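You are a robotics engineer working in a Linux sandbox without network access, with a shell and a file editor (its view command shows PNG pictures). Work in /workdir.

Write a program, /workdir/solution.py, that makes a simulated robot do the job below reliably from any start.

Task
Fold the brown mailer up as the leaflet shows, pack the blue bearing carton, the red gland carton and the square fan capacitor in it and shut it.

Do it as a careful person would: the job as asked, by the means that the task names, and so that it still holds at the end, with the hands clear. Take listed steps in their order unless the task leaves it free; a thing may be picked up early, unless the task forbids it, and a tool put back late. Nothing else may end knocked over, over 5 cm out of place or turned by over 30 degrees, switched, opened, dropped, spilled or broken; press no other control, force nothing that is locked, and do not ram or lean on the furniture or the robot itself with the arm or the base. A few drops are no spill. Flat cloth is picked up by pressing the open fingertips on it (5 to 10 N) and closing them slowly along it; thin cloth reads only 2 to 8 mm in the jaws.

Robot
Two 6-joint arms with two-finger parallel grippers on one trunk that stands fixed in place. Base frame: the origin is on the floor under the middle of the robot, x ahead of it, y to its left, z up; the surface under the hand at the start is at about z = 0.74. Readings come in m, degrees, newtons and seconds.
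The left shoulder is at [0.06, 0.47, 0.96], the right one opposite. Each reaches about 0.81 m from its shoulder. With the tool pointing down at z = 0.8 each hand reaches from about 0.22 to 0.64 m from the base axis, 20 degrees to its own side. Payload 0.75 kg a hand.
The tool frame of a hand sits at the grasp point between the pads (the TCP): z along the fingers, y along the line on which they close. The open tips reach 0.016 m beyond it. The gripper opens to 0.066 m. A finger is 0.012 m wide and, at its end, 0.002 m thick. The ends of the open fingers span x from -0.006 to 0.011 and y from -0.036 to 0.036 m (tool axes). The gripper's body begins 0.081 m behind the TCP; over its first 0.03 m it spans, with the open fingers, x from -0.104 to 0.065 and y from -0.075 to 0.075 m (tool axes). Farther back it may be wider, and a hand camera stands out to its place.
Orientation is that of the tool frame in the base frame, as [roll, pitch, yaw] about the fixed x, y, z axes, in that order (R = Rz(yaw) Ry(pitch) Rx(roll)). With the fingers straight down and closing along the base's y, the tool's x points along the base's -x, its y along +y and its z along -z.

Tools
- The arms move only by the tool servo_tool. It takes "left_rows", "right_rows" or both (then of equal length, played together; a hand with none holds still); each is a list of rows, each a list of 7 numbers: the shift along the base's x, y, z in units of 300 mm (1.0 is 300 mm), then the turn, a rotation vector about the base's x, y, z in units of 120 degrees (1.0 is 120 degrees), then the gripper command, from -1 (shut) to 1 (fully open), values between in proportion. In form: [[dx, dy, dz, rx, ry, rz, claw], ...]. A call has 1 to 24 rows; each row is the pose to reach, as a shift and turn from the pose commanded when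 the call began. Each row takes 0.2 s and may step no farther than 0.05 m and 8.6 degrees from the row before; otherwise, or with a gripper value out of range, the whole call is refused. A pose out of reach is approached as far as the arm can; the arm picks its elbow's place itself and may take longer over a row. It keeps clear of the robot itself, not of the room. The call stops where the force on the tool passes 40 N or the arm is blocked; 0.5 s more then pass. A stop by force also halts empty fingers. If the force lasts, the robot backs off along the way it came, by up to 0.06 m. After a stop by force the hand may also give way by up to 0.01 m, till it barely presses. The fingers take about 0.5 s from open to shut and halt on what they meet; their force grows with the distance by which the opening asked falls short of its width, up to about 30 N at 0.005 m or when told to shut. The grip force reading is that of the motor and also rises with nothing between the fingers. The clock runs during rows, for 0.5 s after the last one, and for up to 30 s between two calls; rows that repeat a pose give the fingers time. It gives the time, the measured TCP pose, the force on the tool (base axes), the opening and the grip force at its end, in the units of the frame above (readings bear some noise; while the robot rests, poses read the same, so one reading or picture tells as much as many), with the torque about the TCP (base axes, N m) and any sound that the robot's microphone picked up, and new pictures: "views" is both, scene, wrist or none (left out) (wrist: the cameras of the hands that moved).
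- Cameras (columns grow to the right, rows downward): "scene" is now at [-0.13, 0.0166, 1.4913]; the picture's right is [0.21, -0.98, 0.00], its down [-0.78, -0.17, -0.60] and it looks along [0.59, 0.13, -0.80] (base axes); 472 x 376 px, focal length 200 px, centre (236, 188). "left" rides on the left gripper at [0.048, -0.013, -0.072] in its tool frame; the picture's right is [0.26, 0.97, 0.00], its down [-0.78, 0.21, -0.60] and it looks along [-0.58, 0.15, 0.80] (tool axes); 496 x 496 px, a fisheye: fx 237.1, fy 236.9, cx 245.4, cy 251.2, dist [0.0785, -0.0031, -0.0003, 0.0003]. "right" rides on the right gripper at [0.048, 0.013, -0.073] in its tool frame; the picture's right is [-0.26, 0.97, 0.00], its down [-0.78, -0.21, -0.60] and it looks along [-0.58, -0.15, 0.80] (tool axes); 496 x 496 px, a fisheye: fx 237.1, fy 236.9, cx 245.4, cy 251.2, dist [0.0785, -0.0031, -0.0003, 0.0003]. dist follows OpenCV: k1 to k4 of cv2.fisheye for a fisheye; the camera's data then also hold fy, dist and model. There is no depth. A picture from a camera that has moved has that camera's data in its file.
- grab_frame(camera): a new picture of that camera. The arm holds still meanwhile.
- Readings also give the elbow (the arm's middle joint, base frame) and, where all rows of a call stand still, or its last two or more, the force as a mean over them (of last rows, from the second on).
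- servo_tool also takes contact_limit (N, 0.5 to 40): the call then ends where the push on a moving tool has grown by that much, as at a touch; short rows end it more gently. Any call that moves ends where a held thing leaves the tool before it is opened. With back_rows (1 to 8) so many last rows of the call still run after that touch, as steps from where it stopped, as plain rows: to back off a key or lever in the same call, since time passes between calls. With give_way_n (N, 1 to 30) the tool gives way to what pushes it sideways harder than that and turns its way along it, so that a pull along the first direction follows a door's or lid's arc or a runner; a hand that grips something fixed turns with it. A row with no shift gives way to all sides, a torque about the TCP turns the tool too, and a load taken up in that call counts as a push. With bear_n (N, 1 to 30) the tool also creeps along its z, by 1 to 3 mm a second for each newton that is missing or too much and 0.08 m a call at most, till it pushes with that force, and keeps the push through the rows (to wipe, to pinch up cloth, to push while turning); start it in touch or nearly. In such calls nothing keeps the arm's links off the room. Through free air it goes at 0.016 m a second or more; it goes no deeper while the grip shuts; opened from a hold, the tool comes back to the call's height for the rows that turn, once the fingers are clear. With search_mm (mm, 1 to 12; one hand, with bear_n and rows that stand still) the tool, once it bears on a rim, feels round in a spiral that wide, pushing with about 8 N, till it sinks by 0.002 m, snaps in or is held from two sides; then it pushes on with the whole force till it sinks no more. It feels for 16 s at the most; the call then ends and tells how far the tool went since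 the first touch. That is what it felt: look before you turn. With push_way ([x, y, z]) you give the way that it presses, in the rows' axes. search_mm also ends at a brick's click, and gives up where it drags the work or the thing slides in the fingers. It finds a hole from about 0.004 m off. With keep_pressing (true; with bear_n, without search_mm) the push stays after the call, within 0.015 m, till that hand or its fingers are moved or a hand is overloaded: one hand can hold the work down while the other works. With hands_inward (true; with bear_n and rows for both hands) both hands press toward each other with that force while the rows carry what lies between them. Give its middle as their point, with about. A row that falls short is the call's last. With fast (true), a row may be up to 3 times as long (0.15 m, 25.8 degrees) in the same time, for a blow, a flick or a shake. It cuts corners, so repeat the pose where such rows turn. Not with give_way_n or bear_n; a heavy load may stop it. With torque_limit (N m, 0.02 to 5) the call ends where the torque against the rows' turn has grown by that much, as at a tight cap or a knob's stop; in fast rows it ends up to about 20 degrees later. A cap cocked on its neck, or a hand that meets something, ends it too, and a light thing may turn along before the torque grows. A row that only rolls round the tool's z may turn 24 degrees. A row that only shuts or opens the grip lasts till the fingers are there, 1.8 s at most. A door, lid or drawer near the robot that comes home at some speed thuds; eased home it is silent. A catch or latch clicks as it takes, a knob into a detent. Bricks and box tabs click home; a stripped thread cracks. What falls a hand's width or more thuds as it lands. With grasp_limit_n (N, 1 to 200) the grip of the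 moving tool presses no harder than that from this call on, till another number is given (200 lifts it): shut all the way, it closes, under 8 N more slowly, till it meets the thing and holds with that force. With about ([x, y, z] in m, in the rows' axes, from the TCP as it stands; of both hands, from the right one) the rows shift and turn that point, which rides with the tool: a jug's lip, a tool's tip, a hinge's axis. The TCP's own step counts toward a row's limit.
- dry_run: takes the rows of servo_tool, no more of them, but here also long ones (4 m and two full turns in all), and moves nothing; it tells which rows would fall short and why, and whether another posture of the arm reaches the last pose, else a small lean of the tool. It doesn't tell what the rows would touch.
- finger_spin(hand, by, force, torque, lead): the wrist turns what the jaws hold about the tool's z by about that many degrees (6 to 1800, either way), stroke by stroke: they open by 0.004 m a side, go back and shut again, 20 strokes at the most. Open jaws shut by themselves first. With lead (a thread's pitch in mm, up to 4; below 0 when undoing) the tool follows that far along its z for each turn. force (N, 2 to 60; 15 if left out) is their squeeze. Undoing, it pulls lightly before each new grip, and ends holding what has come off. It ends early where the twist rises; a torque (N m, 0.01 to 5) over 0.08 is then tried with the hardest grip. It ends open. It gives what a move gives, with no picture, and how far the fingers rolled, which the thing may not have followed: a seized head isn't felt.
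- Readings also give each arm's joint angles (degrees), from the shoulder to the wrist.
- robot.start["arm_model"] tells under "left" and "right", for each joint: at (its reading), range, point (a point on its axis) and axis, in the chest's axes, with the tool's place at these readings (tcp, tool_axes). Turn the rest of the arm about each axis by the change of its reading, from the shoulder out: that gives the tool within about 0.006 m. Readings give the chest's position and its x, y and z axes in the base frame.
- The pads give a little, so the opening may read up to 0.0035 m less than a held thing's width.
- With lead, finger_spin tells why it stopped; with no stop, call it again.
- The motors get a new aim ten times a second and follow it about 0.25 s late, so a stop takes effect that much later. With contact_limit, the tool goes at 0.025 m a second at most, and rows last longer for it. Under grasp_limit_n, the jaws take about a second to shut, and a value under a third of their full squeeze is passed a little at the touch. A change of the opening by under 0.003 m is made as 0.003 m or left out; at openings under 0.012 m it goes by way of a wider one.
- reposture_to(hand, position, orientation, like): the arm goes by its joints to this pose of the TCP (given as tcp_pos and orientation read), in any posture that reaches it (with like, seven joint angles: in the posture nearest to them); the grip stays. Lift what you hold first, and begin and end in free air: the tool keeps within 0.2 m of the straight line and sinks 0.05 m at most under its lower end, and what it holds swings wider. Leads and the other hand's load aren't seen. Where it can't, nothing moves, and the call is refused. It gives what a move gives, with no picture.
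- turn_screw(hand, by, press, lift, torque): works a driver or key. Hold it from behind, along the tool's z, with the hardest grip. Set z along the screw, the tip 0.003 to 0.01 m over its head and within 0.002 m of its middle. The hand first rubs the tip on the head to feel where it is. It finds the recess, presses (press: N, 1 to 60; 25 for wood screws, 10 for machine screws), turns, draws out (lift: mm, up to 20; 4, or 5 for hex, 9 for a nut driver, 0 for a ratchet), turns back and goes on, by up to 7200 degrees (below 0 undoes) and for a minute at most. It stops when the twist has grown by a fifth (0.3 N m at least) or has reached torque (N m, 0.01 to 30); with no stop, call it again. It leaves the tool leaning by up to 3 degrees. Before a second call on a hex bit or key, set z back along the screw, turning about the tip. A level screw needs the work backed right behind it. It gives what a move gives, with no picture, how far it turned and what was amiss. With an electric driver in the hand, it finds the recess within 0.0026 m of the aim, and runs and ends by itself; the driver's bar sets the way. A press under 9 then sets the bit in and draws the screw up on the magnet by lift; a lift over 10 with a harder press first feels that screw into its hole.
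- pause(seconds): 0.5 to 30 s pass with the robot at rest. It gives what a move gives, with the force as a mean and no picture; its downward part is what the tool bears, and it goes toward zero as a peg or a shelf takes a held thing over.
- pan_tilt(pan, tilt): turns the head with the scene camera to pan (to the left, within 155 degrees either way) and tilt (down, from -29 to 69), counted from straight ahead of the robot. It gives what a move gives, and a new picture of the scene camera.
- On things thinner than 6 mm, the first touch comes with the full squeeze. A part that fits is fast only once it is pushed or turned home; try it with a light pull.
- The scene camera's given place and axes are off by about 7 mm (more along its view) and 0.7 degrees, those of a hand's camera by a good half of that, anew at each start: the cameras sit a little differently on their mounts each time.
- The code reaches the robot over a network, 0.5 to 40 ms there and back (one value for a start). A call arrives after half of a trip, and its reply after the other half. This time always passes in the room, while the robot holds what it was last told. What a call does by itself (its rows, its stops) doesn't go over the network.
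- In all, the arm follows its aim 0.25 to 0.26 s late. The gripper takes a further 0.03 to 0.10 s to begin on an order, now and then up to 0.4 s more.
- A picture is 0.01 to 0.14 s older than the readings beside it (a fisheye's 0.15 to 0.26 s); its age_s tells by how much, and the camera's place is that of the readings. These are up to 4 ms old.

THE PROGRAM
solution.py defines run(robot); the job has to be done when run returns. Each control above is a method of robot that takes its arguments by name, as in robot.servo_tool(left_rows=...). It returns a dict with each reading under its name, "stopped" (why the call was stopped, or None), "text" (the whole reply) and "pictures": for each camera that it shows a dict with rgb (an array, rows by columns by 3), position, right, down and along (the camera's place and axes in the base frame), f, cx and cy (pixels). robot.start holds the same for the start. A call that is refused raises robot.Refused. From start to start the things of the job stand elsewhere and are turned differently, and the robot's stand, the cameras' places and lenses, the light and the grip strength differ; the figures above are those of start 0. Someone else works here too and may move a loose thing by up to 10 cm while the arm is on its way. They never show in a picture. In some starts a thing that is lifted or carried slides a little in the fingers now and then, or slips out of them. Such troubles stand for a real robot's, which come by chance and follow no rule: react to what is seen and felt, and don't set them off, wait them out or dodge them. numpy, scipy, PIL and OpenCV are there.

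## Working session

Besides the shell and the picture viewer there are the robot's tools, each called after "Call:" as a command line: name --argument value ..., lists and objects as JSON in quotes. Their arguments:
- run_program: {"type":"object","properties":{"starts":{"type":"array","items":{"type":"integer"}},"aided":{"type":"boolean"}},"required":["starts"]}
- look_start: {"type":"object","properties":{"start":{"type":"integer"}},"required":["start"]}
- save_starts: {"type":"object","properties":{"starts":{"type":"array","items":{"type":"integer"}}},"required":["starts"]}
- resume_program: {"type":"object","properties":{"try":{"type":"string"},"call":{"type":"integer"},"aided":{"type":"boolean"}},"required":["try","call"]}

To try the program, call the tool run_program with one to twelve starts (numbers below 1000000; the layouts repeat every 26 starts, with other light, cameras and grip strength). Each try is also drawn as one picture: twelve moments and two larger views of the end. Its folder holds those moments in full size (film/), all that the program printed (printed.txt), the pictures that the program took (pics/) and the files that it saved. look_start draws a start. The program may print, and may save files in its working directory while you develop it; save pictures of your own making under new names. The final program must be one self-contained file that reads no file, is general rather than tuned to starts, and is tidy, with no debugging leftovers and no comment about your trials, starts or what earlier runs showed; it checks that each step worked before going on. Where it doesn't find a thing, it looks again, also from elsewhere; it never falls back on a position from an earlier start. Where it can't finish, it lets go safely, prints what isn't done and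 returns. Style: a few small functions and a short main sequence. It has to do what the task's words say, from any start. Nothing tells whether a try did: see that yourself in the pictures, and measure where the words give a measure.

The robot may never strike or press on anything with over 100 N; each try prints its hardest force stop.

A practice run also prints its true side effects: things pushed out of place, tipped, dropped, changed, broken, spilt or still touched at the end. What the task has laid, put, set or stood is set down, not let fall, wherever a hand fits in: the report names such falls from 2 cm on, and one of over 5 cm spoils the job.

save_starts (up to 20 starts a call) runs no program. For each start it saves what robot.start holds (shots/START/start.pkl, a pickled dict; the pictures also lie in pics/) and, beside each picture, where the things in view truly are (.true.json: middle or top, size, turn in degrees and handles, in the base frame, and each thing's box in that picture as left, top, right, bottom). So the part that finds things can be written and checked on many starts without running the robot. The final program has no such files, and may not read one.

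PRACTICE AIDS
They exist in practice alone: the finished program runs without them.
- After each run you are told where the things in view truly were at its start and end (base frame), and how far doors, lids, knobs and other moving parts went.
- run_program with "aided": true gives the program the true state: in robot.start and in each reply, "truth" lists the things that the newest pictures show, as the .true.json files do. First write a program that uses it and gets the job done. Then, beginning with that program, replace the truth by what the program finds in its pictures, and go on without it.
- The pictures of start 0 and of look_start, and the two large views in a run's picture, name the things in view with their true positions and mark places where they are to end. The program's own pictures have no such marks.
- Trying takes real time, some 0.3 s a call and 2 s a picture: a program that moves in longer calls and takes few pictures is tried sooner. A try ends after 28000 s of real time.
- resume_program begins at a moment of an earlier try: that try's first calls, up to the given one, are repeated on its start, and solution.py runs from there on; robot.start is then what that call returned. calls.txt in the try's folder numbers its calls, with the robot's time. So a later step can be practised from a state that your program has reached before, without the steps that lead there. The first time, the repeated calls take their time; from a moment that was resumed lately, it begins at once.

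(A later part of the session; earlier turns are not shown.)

Call:
resume_program --try "032_start25" --call 402 --aided true

```text
start 25: the program ran to its end; ended at 522 s after 32 calls; force stops 0; side effects: spares box back is still touched; spares box right back ear is still touched; picture: runs/033_start25/film.png
truly, at the start (base frame, m): brown mailer middle [0.243, 0.058, 0.741], turned -94.0 degrees; blue bearing carton middle [0.4, 0.296, 0.748], turned 110.0 degrees; brown mailer inside top [0.247, 0.058, 0.743], turned -94.0 degrees; red gland carton middle [0.571, 0.367, 0.749], turned 108.0 degrees; square fan capacitor middle [0.488, -0.165, 0.748], turned -101.0 degrees; brown mailer right back ear middle [0.321, -0.068, 0.741], turned to 0.0 degrees (shut 90.0, open 0.0); brown mailer right outer wall middle [0.234, -0.072, 0.741], turned to -0.0 degrees (shut 90.0, open 0.0); brown mailer right wall top middle [0.231, -0.107, 0.741], turned to 0.0 degrees (shut 90.0, open 0.0); brown mailer back wall middle [0.331, 0.052, 0.741], turned to -0.0 degrees (shut 90.0, open 0.0); brown mailer right inner wall middle [0.229, -0.141, 0.741], turned to 0.0 degrees (shut 90.0, open 0.0); brown mailer right lid wing middle [0.409, -0.064, 0.741], turned to 0.0 degrees (shut 90.0, open 0.0); brown mailer right front ear middle [0.148, -0.056, 0.741], turned to -0.0 degrees (shut 90.0, open 0.0); brown mailer left inner wall middle [0.256, 0.257, 0.741], turned to 0.0 degrees (shut 90.0, open 0.0); brown mailer lid middle [0.417, 0.046, 0.741], turned to -0.0 degrees (shut 90.0, open 0.0); brown mailer front wall middle [0.155, 0.064, 0.741], turned to -0.0 degrees (shut 90.0, open 0.0); brown mailer left wall top middle [0.254, 0.222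, 0.741], turned to 0.0 degrees (shut 90.0, open 0.0)
truly, at the end (base frame, m): brown mailer middle [0.375, -0.012, 0.742], turned -88.0 degrees; blue bearing carton middle [0.398, 0.44, 0.748], turned 112.0 degrees; brown mailer inside top [0.379, -0.011, 0.743], turned -88.0 degrees; red gland carton middle [0.571, 0.367, 0.749], turned 108.0 degrees; square fan capacitor middle [0.488, -0.165, 0.748], turned -101.0 degrees; brown mailer right back ear middle [0.439, -0.13, 0.771], turned to -7.7 degrees (shut 90.0, open 0.0); brown mailer right lid wing middle [0.438, -0.12, 0.86], turned to 1.0 degrees (shut 90.0, open 0.0); brown mailer right outer wall middle [0.379, -0.141, 0.742], turned to 0.3 degrees (shut 90.0, open 0.0); brown mailer back wall middle [0.433, -0.01, 0.773], turned to 87.9 degrees (shut 90.0, open 0.0); brown mailer right wall top middle [0.379, -0.176, 0.742], turned to 0.2 degrees (shut 90.0, open 0.0); brown mailer lid middle [0.436, -0.01, 0.859], turned to 0.2 degrees (shut 90.0, open 0.0); brown mailer right front ear middle [0.319, -0.133, 0.772], turned to -4.3 degrees (shut 90.0, open 0.0); brown mailer right inner wall middle [0.38, -0.21, 0.75], turned to 14.4 degrees (shut 90.0, open 0.0); brown mailer left lid wing middle [0.432, 0.1, 0.86], turned to 1.1 degrees (shut 90.0, open 0.0); brown mailer left wall top middle [0.373, 0.084, 0.805], turned to 79.7 degrees (shut 90.0, open 0.0); brown mailer front wall middle [0.317, -0.013, 0.773], turned to 87.8 degrees (shut 90.0, open 0.0)
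truly, parts that move: brown mailer right back ear turns from 90 (shut) to 0 (open) degrees: 0 at the start, -8.1 to 0 on the way, -7.7 at the end; brown mailer right outer wall turns from 90 (shut) to 0 (open) degrees: -0 at the start, -0 to 0.4 on the way, 0.3 at the end; brown mailer right wall top turns from 90 (shut) to 0 (open) degrees: 0 at the start, 0 to 0.3 on the way, 0.2 at the end; brown mailer back wall turns from 90 (shut) to 0 (open) degrees: -0 at the start, -0 to 88 on the way, 87.9 at the end; brown mailer right inner wall turns from 90 (shut) to 0 (open) degrees: 0 at the start, 0 to 14.4 on the way, 14.4 at the end; brown mailer right lid wing turns from 90 (shut) to 0 (open) degrees: 0 at the start, 0 to 1.1 on the way, 1 at the end; brown mailer right front ear turns from 90 (shut) to 0 (open) degrees: -0 at the start, -4.3 to -0 on the way, -4.3 at the end; brown mailer left inner wall turns from 90 (shut) to 0 (open) degrees: 0 at the start, 0 to 109.6 on the way, 99.5 at the end
resumed /workdir/runs/032_start25/ck_pinched.pkl
[-12.1 103.5  35.1]
2 L [-12.7  96.9  35.1] 11.9 R [ 54.1 -82.5  47.5] 2.0 box=([0.376, -0.011, 0.742], 1.0, 0) Ltop=71.8 Linner=101.9 Louter=89.4 LfrontE=89.4 RbackE=-7.3 LbackE=89.5 back=87.8 Lwing=1.2
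8 L [-14.2  98.7  35. ] 9.9 R [ 52.9 -81.2  47.7] 2.0 box=([0.374, -0.009, 0.742], 1.0, 0) Linner=108.7 Ltop=71.4 Louter=89.9 LfrontE=89.5 RbackE=-7.5 LbackE=89.5 back=87.6 Lwing=1.2
13 L [-14.6  98.8  34.7] 12.2 R [ 52.5 -80.4  48.2] 2.3 box=([0.374, -0.009, 0.742], 1.0, 0) Linner=108.7 Ltop=70.2 Louter=89.8 LfrontE=89.5 RbackE=-7.5 LbackE=89.5 back=87.6 Lwing=1.2
17 L [-14.6  99.   35.2] 14.5 R [ 52.2 -79.8  48.5] 2.3 box=([0.374, -0.008, 0.742], 1.0, 0) Linner=109.6 Ltop=69.3 Louter=89.8 LfrontE=89.5 RbackE=-7.5 LbackE=89.5 back=87.6 Lwing=1.2
12 L [-13.8  98.9  35.5] 11.2 R [ 53.3 -80.5  48.3] 2.0 box=([0.374, -0.009, 0.742], 1.0, 0) Ltop=69.4 Linner=109.4 Louter=89.8 LfrontE=89.5 RbackE=-8.1 LbackE=89.5 back=87.6 Lwing=1.2
7 L [-13.5  99.3  35.5] 9.9 R [ 53.3 -80.6  48.3] 2.0 box=([0.375, -0.009, 0.742], 1.0, 0) Ltop=69.4 Linner=109.4 Louter=89.9 LfrontE=89.5 RbackE=-8.1 LbackE=89.5 back=87.6 Lwing=1.2
2 L [-13.2  99.4  35. ] 8.9 R [ 53.4 -81.   48.1] 2.0 box=([0.375, -0.009, 0.742], 1.0, 0) Linner=109.6 Ltop=69.3 Louter=89.9 LfrontE=89.5 RbackE=-8.1 LbackE=89.5 back=87.6 Lwing=1.2
-3 L [-13.2  99.5  34.6] 8.9 R [ 53.4 -81.2  48.3] 2.0 box=([0.375, -0.009, 0.742], 1.0, 0) Linner=104.7 Ltop=75.6 Louter=90.3 LfrontE=89.9 RbackE=-8.1 LbackE=89.8 back=87.4 Lwing=1.2
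   !! 515.1 ['heard: click, click']
-7 L [-13.1  99.7  34.6] 9.6 R [ 53.4 -81.4  48. ] 2.0 box=([0.375, -0.01, 0.742], 1.0, 0) Linner=100.7 Ltop=79.7 Louter=90.4 LfrontE=90.0 RbackE=-8.1 LbackE=90.0 back=87.5 Lwing=1.2
MARK rocked call 430 t 516.2
free L [-31.2 202.2 131.9] 29.7 R [ 54.1 -83.1  47.5] 2.0 box=([0.375, -0.012, 0.742], 2.0, 0) RbackE=-7.7 back=87.9 RfrontE=-4.3 Rinner=14.4 Lwing=1.1 Ltop=79.7 front=87.8 Louter=89.6
```

```bash
cd /workdir && wc -l *.py
```

```text
    50 cal1.py
    18 carve.py
    63 dev.py
    20 err1.py
    28 err2.py
    10 err3.py
    23 err4.py
    23 err5.py
    44 explore.py
    88 fake.py
    57 fing.py
   372 job.py
    89 job_old.py
   180 job_old2.py
    56 kin.py
    14 lay.py
   601 lib.py
    70 model.py
    15 mont.py
    16 rect.py
    29 show.py
    14 solution.py
    11 t1.py
    19 t2.py
     6 t3.py
     9 t4.py
    25 t5.py
    24 t6.py
    15 t7.py
    19 t8.py
    21 t9.py
    51 tmpl.py
  2080 total
```

```bash
cd /workdir && cat lib.py
```

```text
import re

import cv2
import numpy as np
from scipy.optimize import least_squares
from scipy.spatial.transform import Rotation

def say(*a): print(*[round(float(x),1) if isinstance(x,(float,np.floating)) else x for x in a])
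inv = np.linalg.inv
norm = np.linalg.norm
HANDS = ('left', 'right')
SIDE = {'left': 1, 'right': -1}
TABLE = 740.0
CARD = 3.0
CARD_COLOUR = (210, 178, 138)
TABLE_COLOUR = (97, 119, 105)

# ---------------------------------------------------------------- rigid motions (mm, degrees)

def turn(vector):
    return cv2.Rodrigues(np.radians(np.asarray(vector, float)))[0]

def turn_of(R):
    return Rotation.from_matrix(R[:3, :3]).as_rotvec(degrees=True)

def pose(R=np.eye(3), p=(0, 0, 0)):
    T = np.eye(4)
    T[:3, :3], T[:3, 3] = R, p
    return T

def nudge(x):
    return pose(turn(x[:3]), x[3:])

def about(point, vector):
    R = turn(vector)
    return pose(R, point - R @ point)

def apply(T, points):
    return np.asarray(points, float) @ T[:3, :3].T + T[:3, 3]

def unit(v):
    v = np.asarray(v, float)
    return v / (norm(v, axis=-1, keepdims=True) + 1e-12)

def planar(x, y, yaw):
    return pose(turn([0, 0, yaw]), [x, y, TABLE])

def yaw_of(T):
    return np.degrees(np.arctan2(T[1, 0], T[0, 0]))

def apart(A, B):
    return norm((A - B)[:3, 3]) + norm(turn_of(A @ inv(B))) * 1.5

def blend(A, B, s, point=np.zeros(3)):
    R = turn(turn_of(B[:3, :3] @ A[:3, :3].T) * s) @ A[:3, :3]
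    return pose(R, (1 - s) * apply(A, point) + s * apply(B, point) - R @ point)

# ---------------------------------------------------------------- cameras

def project(pic, P):
    if 'dist' not in pic:
        return P[..., :2] / np.maximum(P[..., 2:], 1) * pic['f'] + [pic['cx'], pic['cy']]
    r = np.hypot(P[..., 0], P[..., 1]) + 1e-9
    t = np.arctan2(r, P[..., 2])
    bent = t * np.polyval([*pic['dist'][::-1], 1], t * t)
    return P[..., :2] * (bent / r)[..., None] * [pic['f'], pic['fy']] + [pic['cx'], pic['cy']]

def stated_camera(pic):
    R = Rotation.from_matrix(np.array([pic['right'], pic['down'], pic['along']]).T).as_matrix()
    return pose(R, np.array(pic['position']) * 1000)

def sample(image, px):
    px = px.astype(np.float32)
    return cv2.remap(image, px[..., 0], px[..., 1], cv2.INTER_LINEAR)

def edge_normals(pic, T, P, tangent, outward):
    at = project(pic, apply(T, P))
    n = unit(project(pic, apply(T, P + tangent)) - at)[:, ::-1] * [1, -1]
    return at, n * np.sign(((project(pic, apply(T, P + outward)) - at) * n).sum(1))[:, None]

def find_steps(image, at, n, reach, gate=None):
    """Where the image falls most steeply along each normal: the places and the heights of the steps."""
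    o = np.arange(-reach - 1.5, reach + 1.51, .25)
    line = at[:, None] + o[:, None] * n[:, None]
    s = sample(image, line)
    fall = s[:, :-8] - s[:, 8:]
    if gate is not None:
        fall = fall * gate(line[:, :-8], line[:, 8:])
    i, k = fall[:, 2:-2].argmax(1) + 2, np.arange(len(at))
    a, b, c = fall[k, i - 2], fall[k, i], fall[k, i + 2]
    off = o[i + 4] + np.clip(.25 * (a - c) / (a - 2 * b + c - 1e-6), -.5, .5)
    return at + off[:, None] * n, np.where(abs(off) < reach - .1, b, 0)

# ---------------------------------------------------------------- the mailer

def both_v(half):
    return half + [(u, -v) for u, v in half[::-1]]

def both_u(half):
    return half + [(-u, v) for u, v in half[::-1]]

def blank():
    """Each panel: parent, a point of its crease, the crease's axis, outline (u to the lid, v to the left)."""
    ear = [(59.5, 95), (59.5, 143), (64, 147.3), (101.5, 147.3), (115.5, 123), (118, 95)]
    wing = [(122.5, 87), (123.5, 97), (128, 107), (139.5, 120), (153, 131), (169, 141), (204, 141), (223, 87)]
    panels = {
        'base': (None, None, None, both_v([(56.5, 98.2), (-56.5, 98.2)])),
        'back': ('base', (56.5, 0), (0, -1), both_v([(56.5, 95), (119.5, 95)])),
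        'front': ('base', (-56.5, 0), (0, 1), both_v([(-56.5, 95), (-119.5, 95), (-119.5, 10), (-112.5, 7)])),
        'lid': ('back', (119.5, 0), (0, -1), both_v([(119.5, 87.3), (229.5, 87.3)])),
        'tuck': ('lid', (229.5, 0), (0, -1), both_v([(229.5, 82.7), (268, 82.8), (277, 79.8), (283.3, 73), (286.3, 62)]))}
    for hand, s in SIDE.items():
        for name, parent, v, outline in (
                ('back ear', 'back', 95, ear), ('front ear', 'front', 95, [(-u, v) for u, v in ear]),
                ('wing', 'lid', 87, wing), ('outer', 'base', 98.2, both_u([(58, 98.2), (58, 161.3)])),
                ('top', hand + ' outer', 161.3, both_u([(54.2, 161.3), (54, 168.2)])),
                ('inner', hand + ' top', 168.2, both_u([(54, 168.2), (50.7, 229.7)]))):
            panels[hand + ' ' + name] = (parent, (0, s * v), (s, 0), [(u, s * v) for u, v in outline])
    return panels

PANELS = blank()
OUTLINES = {name: np.array(p[3], np.float32) for name, p in PANELS.items()}

def panel_frames(angles):
    frames = {'base': np.eye(4)}
    for name, (parent, point, axis, _) in list(PANELS.items())[1:]:
        frames[name] = frames[parent] @ about(np.r_[point, CARD / 2], np.r_[axis, 0] * angles.get(name, 0))
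    return frames

def within(outline, p):
    return cv2.pointPolygonTest(outline, (float(p[0]), float(p[1])), False) >= 0

def rim(name, step=4):
    """Points along a panel's outline with their outward normals."""
    q, out = OUTLINES[name], []
    for a, b in zip(q, np.roll(q, -1, 0)):
        n, count = unit([b[1] - a[1], a[0] - b[0]]), int(norm(b - a) / step)
        n *= -1 if within(q, (a + b) / 2 + n * .3) else 1
        out += [[*(a + (b - a) * (k + .5) / count), CARD, *n, 0] for k in range(count)]
    return np.array(out)

FLAT_RIM = np.array([r for name in PANELS for r in rim(name)
                     if not any(within(q, r[:2] + r[3:5] * d) for q in OUTLINES.values() for d in (1, 3, 6))])

def colours(rgb):
    """How much each pixel looks like the green top, like card, white, blue, red or black: each from 0 to 1."""
    r, g, b = np.log(cv2.GaussianBlur(rgb, (0, 0), .8) + 4).transpose(2, 0, 1)
    over = lambda value, least, span=.08: np.clip((value - least) / span, 0, 1)
    out = {'blue': over(b - np.maximum(g, r), .12), 'red': over(r - g, .3) * over(b - g, -.22), 'white': over(np.minimum(r, b), 4.9, .2)}
    out['card'] = over(r - b, .2) * (1 - out['red']) * (r > g)
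    out['green'] = over(g - r, .04) * (1 - out['blue'])
    out['white'] *= (1 - out['card']) * (1 - out['green'])
    out['dull'] = np.clip(1 - sum(out.values()), 0, 1)
    out['black'] = out['dull'] * over(np.median(np.r_[g[out['green'] > .5], 4.7]) - g, .15, .15)
    return out

def card_shade(rgb):
    """+1 where a picture shows card, -1 where it shows the green top or anything pale, 0 where it can't tell."""
    seen = colours(rgb)
    return seen['card'] - seen['green'] - seen['white']

def top_view(pic, camera, centre, size, step, z=TABLE + CARD):
    X, Y = np.meshgrid(*(middle + np.arange(-half, half + step / 2, step) for middle, half in zip(centre, np.broadcast_to(size, 2))), indexing='ij')
    P = np.stack([X, Y, np.full_like(X, z)], -1)
    return sample(pic['rgb'].astype(np.float32), project(pic, apply(inv(camera), P))), P

def search(view, faces, shade, centre, size, yaws, step, rim=20):
    """Where on the table a body's shadow, cast from the camera, best covers the pixels that `shade` rates high; and how well."""
    eye = view[1][:3, 3]
    cast = lambda P: (eye + (P - eye) * (eye[2] - TABLE) / (eye[2] - P[:, 2:]))[:, :2] - centre
    shadows = {yaw: [cast(apply(planar(*centre, yaw), face)) / step for face in faces] for yaw in yaws}
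    half = int(max(abs(q).max() for shadow in shadows.values() for q in shadow) + 2 * rim / step)
    rgb, P = top_view(*view, centre, (half + np.floor_divide(size, step)) * step, step, TABLE)
    rating, best = shade(rgb).astype(np.float32), (None, -np.inf)
    for yaw, shadow in shadows.items():
        shape = np.zeros((2 * half + 1,) * 2, np.float32)
        for q in shadow:
            cv2.fillPoly(shape, [np.round((q[:, ::-1] + half) * 16).astype(np.int32)], 1, shift=4)
        shape -= cv2.GaussianBlur(shape, (0, 0), rim / step)
        score = cv2.matchTemplate(rating, shape, cv2.TM_CCORR) / abs(shape).sum()
        i, j = np.unravel_index(score.argmax(), score.shape)
        if score[i, j] > best[1]:
            best = planar(*P[i + half, j + half, :2], yaw), float(score[i, j])
    return best

def search_mailer(view, angles, centre, size, yaws):
    frames = panel_frames(angles)
    return search(view, [apply(frames[name], np.c_[q, np.full(len(q), CARD)]) for name, q in OUTLINES.items()], card_shade, centre, size, yaws, 4)

ITEMS = {'square fan capacitor': ('black', 47, 30, 17), 'blue bearing carton': ('blue', 46, 46, 16), 'red gland carton': ('red', 42, 42, 18)}

def search_item(view, name, centre, size, step):
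    colour, length, width, height = ITEMS[name]
    def shade(rgb):
        seen = colours(rgb)
        near = lambda mask: cv2.dilate(cv2.blur(mask, (int(4 / step),) * 2), np.ones((int(40 / step) | 1,) * 2))
        own = (1 - seen['green'] - seen['card']) * near(seen[colour])
        if colour == 'black':
            own *= 1 - near(seen['red'] + seen['blue'])
        return own - (1 - own) * (1 - .7 * seen['white'])
    foot = np.array([[1, 1, 0], [-1, 1, 0], [-1, -1, 0], [1, -1, 0]]) * [length / 2, width / 2, 0]
    top = foot + [0, 0, height]
    faces = [top] + [np.array([foot[k - 1], foot[k], top[k], top[k - 1]]) for k in range(4)]
    return search(view, faces, shade, centre, size, np.arange(0, 90 if length == width else 180, 2.5 * step), step, 8)

def free_depth(view):
    """How far back the table is free in the middle, up to the leaflet's foot."""
    rgb, P = top_view(*view, (700, 0), (160, 240), 4, TABLE)
    white = cv2.morphologyEx((colours(rgb)['white'] > .5).astype(np.uint8), cv2.MORPH_OPEN, np.ones((2, 15)))
    return P[(white > 0) & (abs(P[..., 1]) < 150), 0].min(initial=850)

def fit_flat(pic, T, reaches=(12, 6, 3, 2), spread=(4, 20)):
    """The flat blank in the camera's frame, from a guess T; with the fit's information matrix and its points."""
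    rgb, guess = pic['rgb'].astype(np.float32), T
    red = cv2.GaussianBlur(rgb[..., 0] - .5 * rgb[..., 1], (0, 0), .6)
    lit = cv2.erode((cv2.GaussianBlur(rgb.max(2), (0, 0), 1) > 66).astype(np.float32), np.ones((3, 3)))
    N = FLAT_RIM[:, 3:]
    for reach in reaches:
        P = FLAT_RIM[:, :3].copy()
        P[((inv(T)[:3, 3] - P) * N).sum(1) > 0, 2] = 0
        at, n = edge_normals(pic, T, P, np.cross(N, [0, 0, 1]), N)
        seen, height = find_steps(red, at, n, reach)
        ok = (height > 12) & (sample(lit, (seen + n * 3)[None])[0] > .9)
        def misfit(x):
            U = nudge(x) @ T
            off = U @ inv(guess)
            return np.r_[((project(pic, apply(U, P[ok])) - seen[ok]) * n[ok]).sum(1),
                         turn_of(off) / spread[0] * .3, off[:3, 3] / spread[1] * .3]
        fit = least_squares(misfit, np.zeros(6), loss='cauchy', f_scale=max(.4, reach / 5), diff_step=None)
        T = nudge(fit.x) @ T
    return T, fit.jac.T @ fit.jac, int((abs(fit.fun[:-6]) < .6).sum())

RIMS = {name: rim(name, 3) for name in PANELS}

def cover(pic, T, frames):
    """The pixels that the mailer covers, with its base at T in the camera's frame."""
    mask = np.zeros(pic['rgb'].shape[:2], np.float32)
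    for name, points in RIMS.items():
        for z in (0, CARD):
            P = apply(T @ frames[name], points[:, :3] * [1, 1, z / CARD])
            P = P[P[:, 2] > .2 * norm(P, axis=1)]
            if len(P) > 2:
                cv2.fillPoly(mask, [np.round(project(pic, P) * 16).astype(np.int32)], 1, shift=4)
    return mask

def outline_matches(pic, T, frames, reach):
    """Points of each panel on the mailer's outline, and where the picture shows that outline."""
    rgb, mask, out = pic['rgb'].astype(np.float32), cover(pic, T, frames), {}
    red = cv2.GaussianBlur(rgb[..., 0] - .5 * rgb[..., 1], (0, 0), .6)
    lit = cv2.erode((cv2.GaussianBlur(rgb.max(2), (0, 0), 1) > 60).astype(np.float32), np.ones((3, 3)))
    for name, points in RIMS.items():
        U, P, N = T @ frames[name], points[:, :3].copy(), points[:, 3:]
        eye = inv(U)[:3, 3]
        P[(((eye - P) * N).sum(1) > 0) == (eye[2] > 0), 2] = 0
        at, n = edge_normals(pic, U, P, np.cross(N, [0, 0, 1]), N)
        seen, height = find_steps(red, at, n, reach)
        free = sample(mask, at[:, None] + n[:, None] * np.array([2, 3.5, 5])[:, None]).max(1) == 0
        ok = free & (height > 12) & (sample(lit, (seen + n * 3)[None])[0] > .9) & (apply(U, P)[:, 2] > 10)
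        out[name] = P[ok], seen[ok], n[ok]
    return out

def fit_mailer(views, box, angles, free, reaches=(12, 6, 3, 2), doubt=10):
    """The mailer's place on the table and the angles of the creases named in `free`, from its outline in the views."""
    def state(x):
        return box @ nudge([0, 0, x[2], x[0], x[1], 0]), {**angles, **{name: angles.get(name, 0) + a for name, a in zip(free, x[3:])}}
    def bases(x):
        return [nudge(np.r_[slip, 0, 0, 0]) @ inv(camera) @ state(x)[0] for (_, camera), slip in zip(views, x[3 + len(free):].reshape(-1, 3))]
    def misfit(x):
        frames = panel_frames(state(x)[1])
        return np.concatenate([((project(pic, apply(T @ frames[name], P)) - seen) * n).sum(1) for (pic, _), T, found in zip(views, bases(x), matches)
                               for name, (P, seen, n) in found.items() if len(P)] + [np.zeros(0)])
    spread = np.r_[doubt, doubt, doubt / 2, np.full(len(free), 15), np.full(3 * len(views), .04)]
    x = np.zeros(len(spread))
    for reach in reaches:
        matches = [outline_matches(pic, T, panel_frames(state(x)[1]), reach) for (pic, _), T in zip(views, bases(x))]
        scale = max(.5, reach / 4)
        x = least_squares(lambda x: np.r_[np.arctan(misfit(x) / scale) * scale, x / spread * .5], x, x_scale=spread, max_nfev=8).x
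    return *state(x), int((abs(misfit(x)) < 1).sum())

def search_angle(views, box, angles, name, choices):
    """The angle of one crease at which the mailer best covers the card that the views show."""
    shades = [card_shade(pic['rgb'].astype(np.float32)) for pic, _ in views]
    scores = [sum((cover(pic, inv(camera) @ box, panel_frames({**angles, name: a})) * shade).sum() for (pic, camera), shade in zip(views, shades)) for a in choices]
    return choices[int(np.argmax(scores))]

# ---------------------------------------------------------------- the arms

TIP = np.array([3., 0, 16])
OPEN = 66.
DEAD_BAND = np.array([.2, 1.1, .45, .25, .25, .25])
STIFFNESS = np.array([1.5, 4.6, 6, .3, 1.2, .3])
JOINTS = [0, 1, 3, 4, 5, 6]
STATIONS = [([50, 150, 160], -30, -15, 0), ([-10, 150, 105], -60, 0, 0), ([100, 170, 100], -100, 0, 0),
            ([10, 140, 80], -100, 45, 0), ([70, 150, 80], -10, -15, 0), ([40, 130, 80], -80, 10, -60)]

BODY = np.array([[30, 76, -72], [30, -76, -72], [-38, 76, -72], [-38, -76, -72], [66, 0, -70], [-113, 22, -94], [-113, -22, -94]])
FINGER = np.array([[[-2, 0, 16], [8, 0, 16], [8, 2, 16], [-2, 2, 16]], [[-27, 6, -50], [26, 6, -50], [26, 30, -50], [-27, 30, -50]]])
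< truncated lines 298-346 >
...:5] = np.clip(q[:5], *self.limits[:5].T)
        return np.r_[q[:5], np.clip(q[5], *self.limits[5] + [spare, -spare])]

    def solve(self, X):
        """Joint angles for a pose with the wrist as it is now and its roll within range, and whether they reach the pose with ease."""
        q = self.q + self.offsets
        for s in (.5, 1):
            q = self.inverse(blend(self.pose, X, s), q, -720)
        q[5] = (q[5] + 180) % 360 - 180
        spare = np.minimum(q - self.limits[:, 0], self.limits[:, 1] - q)
        return q, norm((self.forward(q) - X)[:3, 3]) < .5 and (spare > [5, 5, 20, 5, 5, 15]).all() and abs(q[4]) > 12

    def read(self, reply):
        R = Rotation.from_euler('xyz', reply[self.name + '_orientation'], degrees=True).as_matrix()
        self.reading = pose(R, np.array(reply[self.name + '_tcp_pos']) * 1000)
        self.q = self.inverse(self.reading, np.array(reply[self.name + '_joint angles'])[JOINTS])
        self.width = reply[self.name + '_width'] * 1000

    @property
    def pose(self):
        return self.forward(self.q + self.offsets)

    @property
    def target(self):
        return self.forward(self.aim + self.offsets)

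    def fit_mount(self, shots):
        """Find how the camera sits on the hand from the fingers' outline in its pictures."""
        x = np.zeros(6)
        for reach in (16, 8, 4, 2):
            found = []
            for pic, width in shots:
                green = cv2.GaussianBlur(pic['rgb'][..., 1].astype(np.float32), (0, 0), .6)
                P, tangent, outward = finger_edges(width)
                at, n = edge_normals(pic, inv(self.mount @ nudge(x)), P, tangent, outward)
                seen, height = find_steps(-green, at, n, reach, lambda a, b: sample(green, a) < 85)
                found.append((pic, P[height > 15], seen[height > 15], n[height > 15]))
            def misfit(x):
                T = inv(self.mount @ nudge(x))
                return np.concatenate([((project(pic, apply(T, P)) - seen) * n).sum(1) for pic, P, seen, n in found] + [x / [1, 1, 1, 6, 6, 12]])
            x = least_squares(misfit, x, loss='cauchy', f_scale=max(.4, reach / 5)).x
        self.mount = self.mount @ nudge(x)
        return x

def tool(at, along, across, point=TIP):
    """The hand's pose with its `point` at `at`, the fingers pointing `along` and closing `across`."""
    z = unit(along)
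    y = unit(across - z * (z @ across))
    R = np.array([np.cross(y, z), y, z]).T
    return pose(R, at - R @ point)

def hand_at(at, yaw, lean=0, roll=0, point=TIP):
    """Fingers down, leaning by `lean` toward the heading `yaw`, and rolled about themselves."""
    R = turn([0, 0, yaw]) @ turn([0, -lean, 0]) @ np.diag([-1., 1, -1]) @ turn([0, 0, roll])
    return pose(R, at - R @ point)

class Cell:
    squeeze, carrying = 200, False

    def __init__(self, robot):
        self.robot, self.reply = robot, robot.start
        self.arms = {name: Arm(name, robot.start) for name in HANDS}
        self.box, self.scene_fix, self.angles, self.items = None, np.eye(4), {}, {}
        self.balance = {name: np.ones(3) for name in ('scene', *HANDS)}

    def take(self, reply):
        self.reply = reply
        for arm in self.arms.values():
            arm.read(reply)

    def jump(self, name, X, flip=False):
        """Go to a pose by the joints, if asked with the wrist turned over."""
        arm = self.arms[name]
        q = arm.inverse(X, arm.q + arm.offsets)
        if flip:
            q = np.r_[q[:3], q[3] % 360 - 180, -q[4], q[5] % 360 - 180]
        arm.aim = arm.inverse(X, q) - arm.offsets
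        arm.command = arm.forward(arm.aim + arm.bias)
        self.take(self.robot.reposture_to(hand=name, position=list(arm.command[:3, 3] / 1000),
                  orientation=list(Rotation.from_matrix(arm.command[:3, :3]).as_euler('xyz', degrees=True)), like=list(np.insert(arm.aim, 2, 0))))

    def move(self, speed=150, hold=2, **paths):
        """Lead the fingertips through poses; a pose may come paired with the opening to reach there."""
        paths = {name: [p if isinstance(p, tuple) else (p, None) for p in (path if isinstance(path, list) else [path])] for name, path in paths.items()}
        last = {name: (self.arms[name].target, self.arms[name].grip) for name in paths}
        steps = {name: [] for name in paths}
        for k in range(max(map(len, paths.values()))):
            legs = {}
            for name, path in paths.items():
                X, grip = path[min(k, len(path) - 1)]
                legs[name] = last[name], (last[name][0] if X is None else X, last[name][1] if grip is None else grip)
                last[name] = legs[name][1]
            count = int(max(max(norm(apply(A, TIP) - apply(B, TIP)) / speed / .2, norm(turn_of(B @ inv(A))) / 5.5, abs(g - h) / 25) for (A, g), (B, h) in legs.values()) + .999) or 1
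            for name, ((A, g), (B, h)) in legs.items():
                steps[name] += [(blend(A, B, s, TIP), g + s * (h - g)) for s in np.arange(1, count + 1) / count]
        return self.play({name: self.commands(self.arms[name], s, hold) for name, s in steps.items()})

    def commands(self, arm, steps, hold):
        """Poses to command so that the joints, which trail by their friction, pass through the steps."""
        out = []
        for X, grip in steps + steps[-1:] * hold:
            q = arm.inverse(X, arm.aim + arm.offsets, 8) - arm.offsets
            arm.trail = np.clip(arm.trail + (q - arm.aim) * 10, -1, 1)
            arm.aim, arm.grip = q, grip
            arm.borne = arm.borne + np.clip(arm.load - arm.borne, -3, 3)
            T, J = arm.forward(q, True)
            strain = (J[:3].T @ np.cross(T[:3, :3] @ arm.contact, arm.borne) + np.degrees(J[3:]).T @ arm.borne) / 1000 / STIFFNESS
            out.append((arm.forward(q + arm.trail * DEAD_BAND + arm.bias + strain), grip))
        return out

    def subdivide(self, commands):
        out = {name: [(self.arms[name].command, None)] for name in commands}
        for row in zip(*commands.values()):
            legs = [(poses, poses[-1][0], X, grip) for poses, (X, grip) in zip(out.values(), row)]
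            count = int(max(max(norm((B - A)[:3, 3]) / 48, norm(turn_of(B @ inv(A))) / 8.3) for _, A, B, _ in legs)) + 1
            for poses, A, B, grip in legs:
                poses += [(blend(A, B, (k + 1) / count), grip) for k in range(count)]
        return {name: poses[1:] for name, poses in out.items()}

    def play(self, commands):
        """Send the commands as rows; False if they were cut short."""
        for _ in range(40):
            commands, rows = self.subdivide(commands), {}
            for name, todo in commands.items():
                last = self.arms[name].command
                rows[name + '_rows'] = [[*(X[:3, 3] - last[:3, 3]) / 300, *turn_of(X @ inv(last)) / 120, float(np.clip(grip / OPEN * 2 - 1, -1, 1))] for X, grip in todo[:24]]
            self.take(self.robot.servo_tool(**rows, grasp_limit_n=self.squeeze))
            stopped, short = self.reply['stopped'], 'out of reach' in self.reply['text']
            let_go = re.search(r'row (\d+).*held thing left', self.reply['text'])
            for name, todo in commands.items():
                arm = self.arms[name]
                arm.command = arm.reading if stopped else arm.forward(arm.q + arm.bias + arm.trail * DEAD_BAND) if short else todo[:24][-1][0]
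            if (stopped or short) and (self.carrying or not let_go):
                for name in commands:
                    self.arms[name].aim = self.arms[name].q
                return False
            commands = {name: todo[int(let_go[1]) - 1 if let_go else 24:] for name, todo in commands.items()}
            if not any(commands.values()):
                return True
        return False

    def swing(self, name, X, grip=None):
        """Go straight to a pose, turning the hand the way round that the wrist allows."""
        arm = self.arms[name]
        start, q = arm.target, arm.solve(X)[0]
        path = [(arm.forward(q * s + (1 - s) * (arm.aim + arm.offsets))[:3, :3], apply(blend(start, X, s, TIP), TIP)) for s in (.25, .5, .75)]
        return self.go(**{name: [(pose(R, p - R @ TIP), grip) for R, p in path] + [X]})

    def go(self, speed=150, within=1.5, **paths):
        """Move through free air, and make up for what the soft joints fall short."""
        done = self.move(speed, **paths)
        goals = {name: self.arms[name].target for name in paths}
        for _ in range(3):
            for name in goals if done else ():
                arm = self.arms[name]
                arm.bias = np.clip(arm.bias + np.clip(arm.aim - arm.q, -1, 1) * .8 * (abs(arm.trail) > .9), -3, 3)
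            goals = {name: X for name, X in goals.items() if norm(apply(X, TIP) - apply(self.arms[name].pose, TIP)) > within}
            if not done or not goals:
                break
            for name in goals:
                self.arms[name].aim = self.arms[name].q
            done = self.move(**goals)
        return done

    def push(self, speed=40, most=10, within=1, **goals):
        """Move against a spring, aiming beyond the goals by what the hands fall short."""
        extra = {name: np.zeros(3) for name in goals}
        for _ in range(4):
            self.move(speed, **{name: pose(p=extra[name]) @ X for name, X in goals.items()})
            short = {name: apply(X, TIP) - apply(self.arms[name].pose, TIP) for name, X in goals.items()}
            if max(map(norm, short.values())) < within:
                break
            extra = {name: np.clip(extra[name] + short[name] * .8, -most, most) for name in goals}
        return short

    def view(self, name):
        """A new picture, with its camera's pose."""
        pic = self.robot.grab_frame(camera=name)['pictures'][name]
        camera = stated_camera(pic) @ self.scene_fix if name == 'scene' else self.arms[name].pose @ self.arms[name].mount
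        return {**pic, 'rgb': (pic['rgb'] * self.balance[name]).astype(np.float32)}, camera

    def bare_view(self, name):
        """A new view with the hands painted over in the table's colour."""
        pic, camera = self.view(name)
        for arm in self.arms.values():
            fingers = [(np.linspace(*FINGER, 9).reshape(-1, 3) + [0, arm.width / 2, 0]) * [1, s, 1] for s in (1, -1)]
            for part in fingers + [np.vstack([BODY, BODY - [0, 0, 60]])] * (arm.name != name):
                P = apply(inv(camera) @ arm.pose, part)
                if (P[:, 2] > .2 * norm(P, axis=1)).all():
                    hull = cv2.convexHull(project(pic, P).astype(np.int32))
                    cv2.polylines(cv2.fillConvexPoly(pic['rgb'], hull, TABLE_COLOUR), [hull], True, TABLE_COLOUR, 10)
        return pic, camera

    def rebalance(self, name, pic, T):
        """Take the colour cast out of a camera's later pictures, by the colour that the flat blank has in this one."""
        card = (cv2.erode(cover(pic, T, panel_frames({})), np.ones((5, 5))) > 0) & (card_shade(pic['rgb']) > .5)
        self.balance[name] = self.balance[name] * CARD_COLOUR / np.median(pic['rgb'][card], 0)

    def look(self, hands=(), free=(), search={}):
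        """Bring the mailer's place, and the creases named, up to date; tells how far the mailer was from where it was thought to be."""
        before, scene, views = self.box, self.view('scene'), [self.view(name) for name in hands]
        (_, here), (there, elsewhere) = (search_mailer(scene, self.angles, self.box[:2, 3], size, yaw_of(self.box) + yaws)
                                         for size, yaws in ((12, np.arange(-3, 4, 3)), (140, np.arange(-32, 33, 4))))
        box = fit_mailer([scene], there if elsewhere > here + .04 else self.box, self.angles, free, (4, 3, 2))[0]
        if not hands or apart(box, self.box) > 4:
            self.box = box
        for name, choices in search.items():
            self.angles[name] = search_angle(views + [scene], self.box, self.angles, name, choices)
        if hands:
            self.box, self.angles, self.count = fit_mailer(views, self.box, self.angles, [*free, *search])
        return apart(before, self.box)

    def survey(self):
        """Look at the flat blank from several stations and fit the joints' zero errors to what is seen."""
        middle, sightings = np.array([np.clip(self.box[0, 3], 320, 360), self.box[1, 3] / 3, TABLE]), []
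        for k, (at, yaw, lean, roll) in enumerate(STATIONS):
            self.go(within=30, **{name: (hand_at(middle + np.multiply(at, [1, s, 1]), s * yaw, lean, s * roll), OPEN) for name, s in SIDE.items()})
            for name, arm in self.arms.items():
                pic, camera = self.view(name)
                if k == 0:
                    arm.fit_mount([(pic, arm.width)])
                    camera = arm.pose @ arm.mount
                guess, _ = search_mailer((pic, camera), {}, self.box[:2, 3], 60, yaw_of(self.box) + np.arange(-10, 11, 2))
                T, information, count = fit_flat(pic, inv(camera) @ guess)
                if count > 60:
                    if not any(other[0] == name for other in sightings):
                        self.rebalance(name, pic, T)
                    sightings.append((name, arm.q, T, information))
        return self.adjust(sightings)

    def align_scene(self):
        """Fit the scene camera's mounting to the flat blank, whose place the hands have measured."""
        pic, camera = self.view('scene')
        T = fit_flat(pic, inv(camera) @ self.box, (9, 5, 3, 2), (1.5, 4))[0]
        self.scene_fix = self.scene_fix @ inv(camera) @ self.box @ inv(T)

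    def adjust(self, sightings):
        """Fit the joints' zero errors and the blank's place to the sightings, leaving out those that don't agree."""
        x = np.r_[self.arms['left'].offsets, self.arms['right'].offsets, self.box[:2, 3], yaw_of(self.box)]
        slack = np.diag(np.square([.12, .12, .12, .6, .6, .6]))
        def misfit(x):
            out = [x[:12] / np.tile([1, 1, 1, 2, 2, 4], 2)]
            for name, q, T, information in sightings:
                arm = self.arms[name]
                off = inv(arm.forward(q + (x[:6] if name == 'left' else x[6:12])) @ arm.mount) @ planar(*x[12:]) @ inv(T)
                out.append(np.linalg.cholesky(inv(inv(information) * .3 + slack)).T @ np.r_[turn_of(off), off[:3, 3]])
            return np.concatenate(out)
        while all(sum(sighting[0] == name for sighting in sightings) >= 4 for name in HANDS):
            fit = least_squares(misfit, x, loss='soft_l1', f_scale=2)
            x, errors = fit.x, norm(fit.fun[12:].reshape(-1, 6), axis=1)
            say('adjust', x, errors)
            if errors.max() < 5:
                self.arms['left'].offsets, self.arms['right'].offsets, self.box = x[:6], x[6:12], planar(*x[12:])
                return True
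            del sightings[errors.argmax()]
        return False
```

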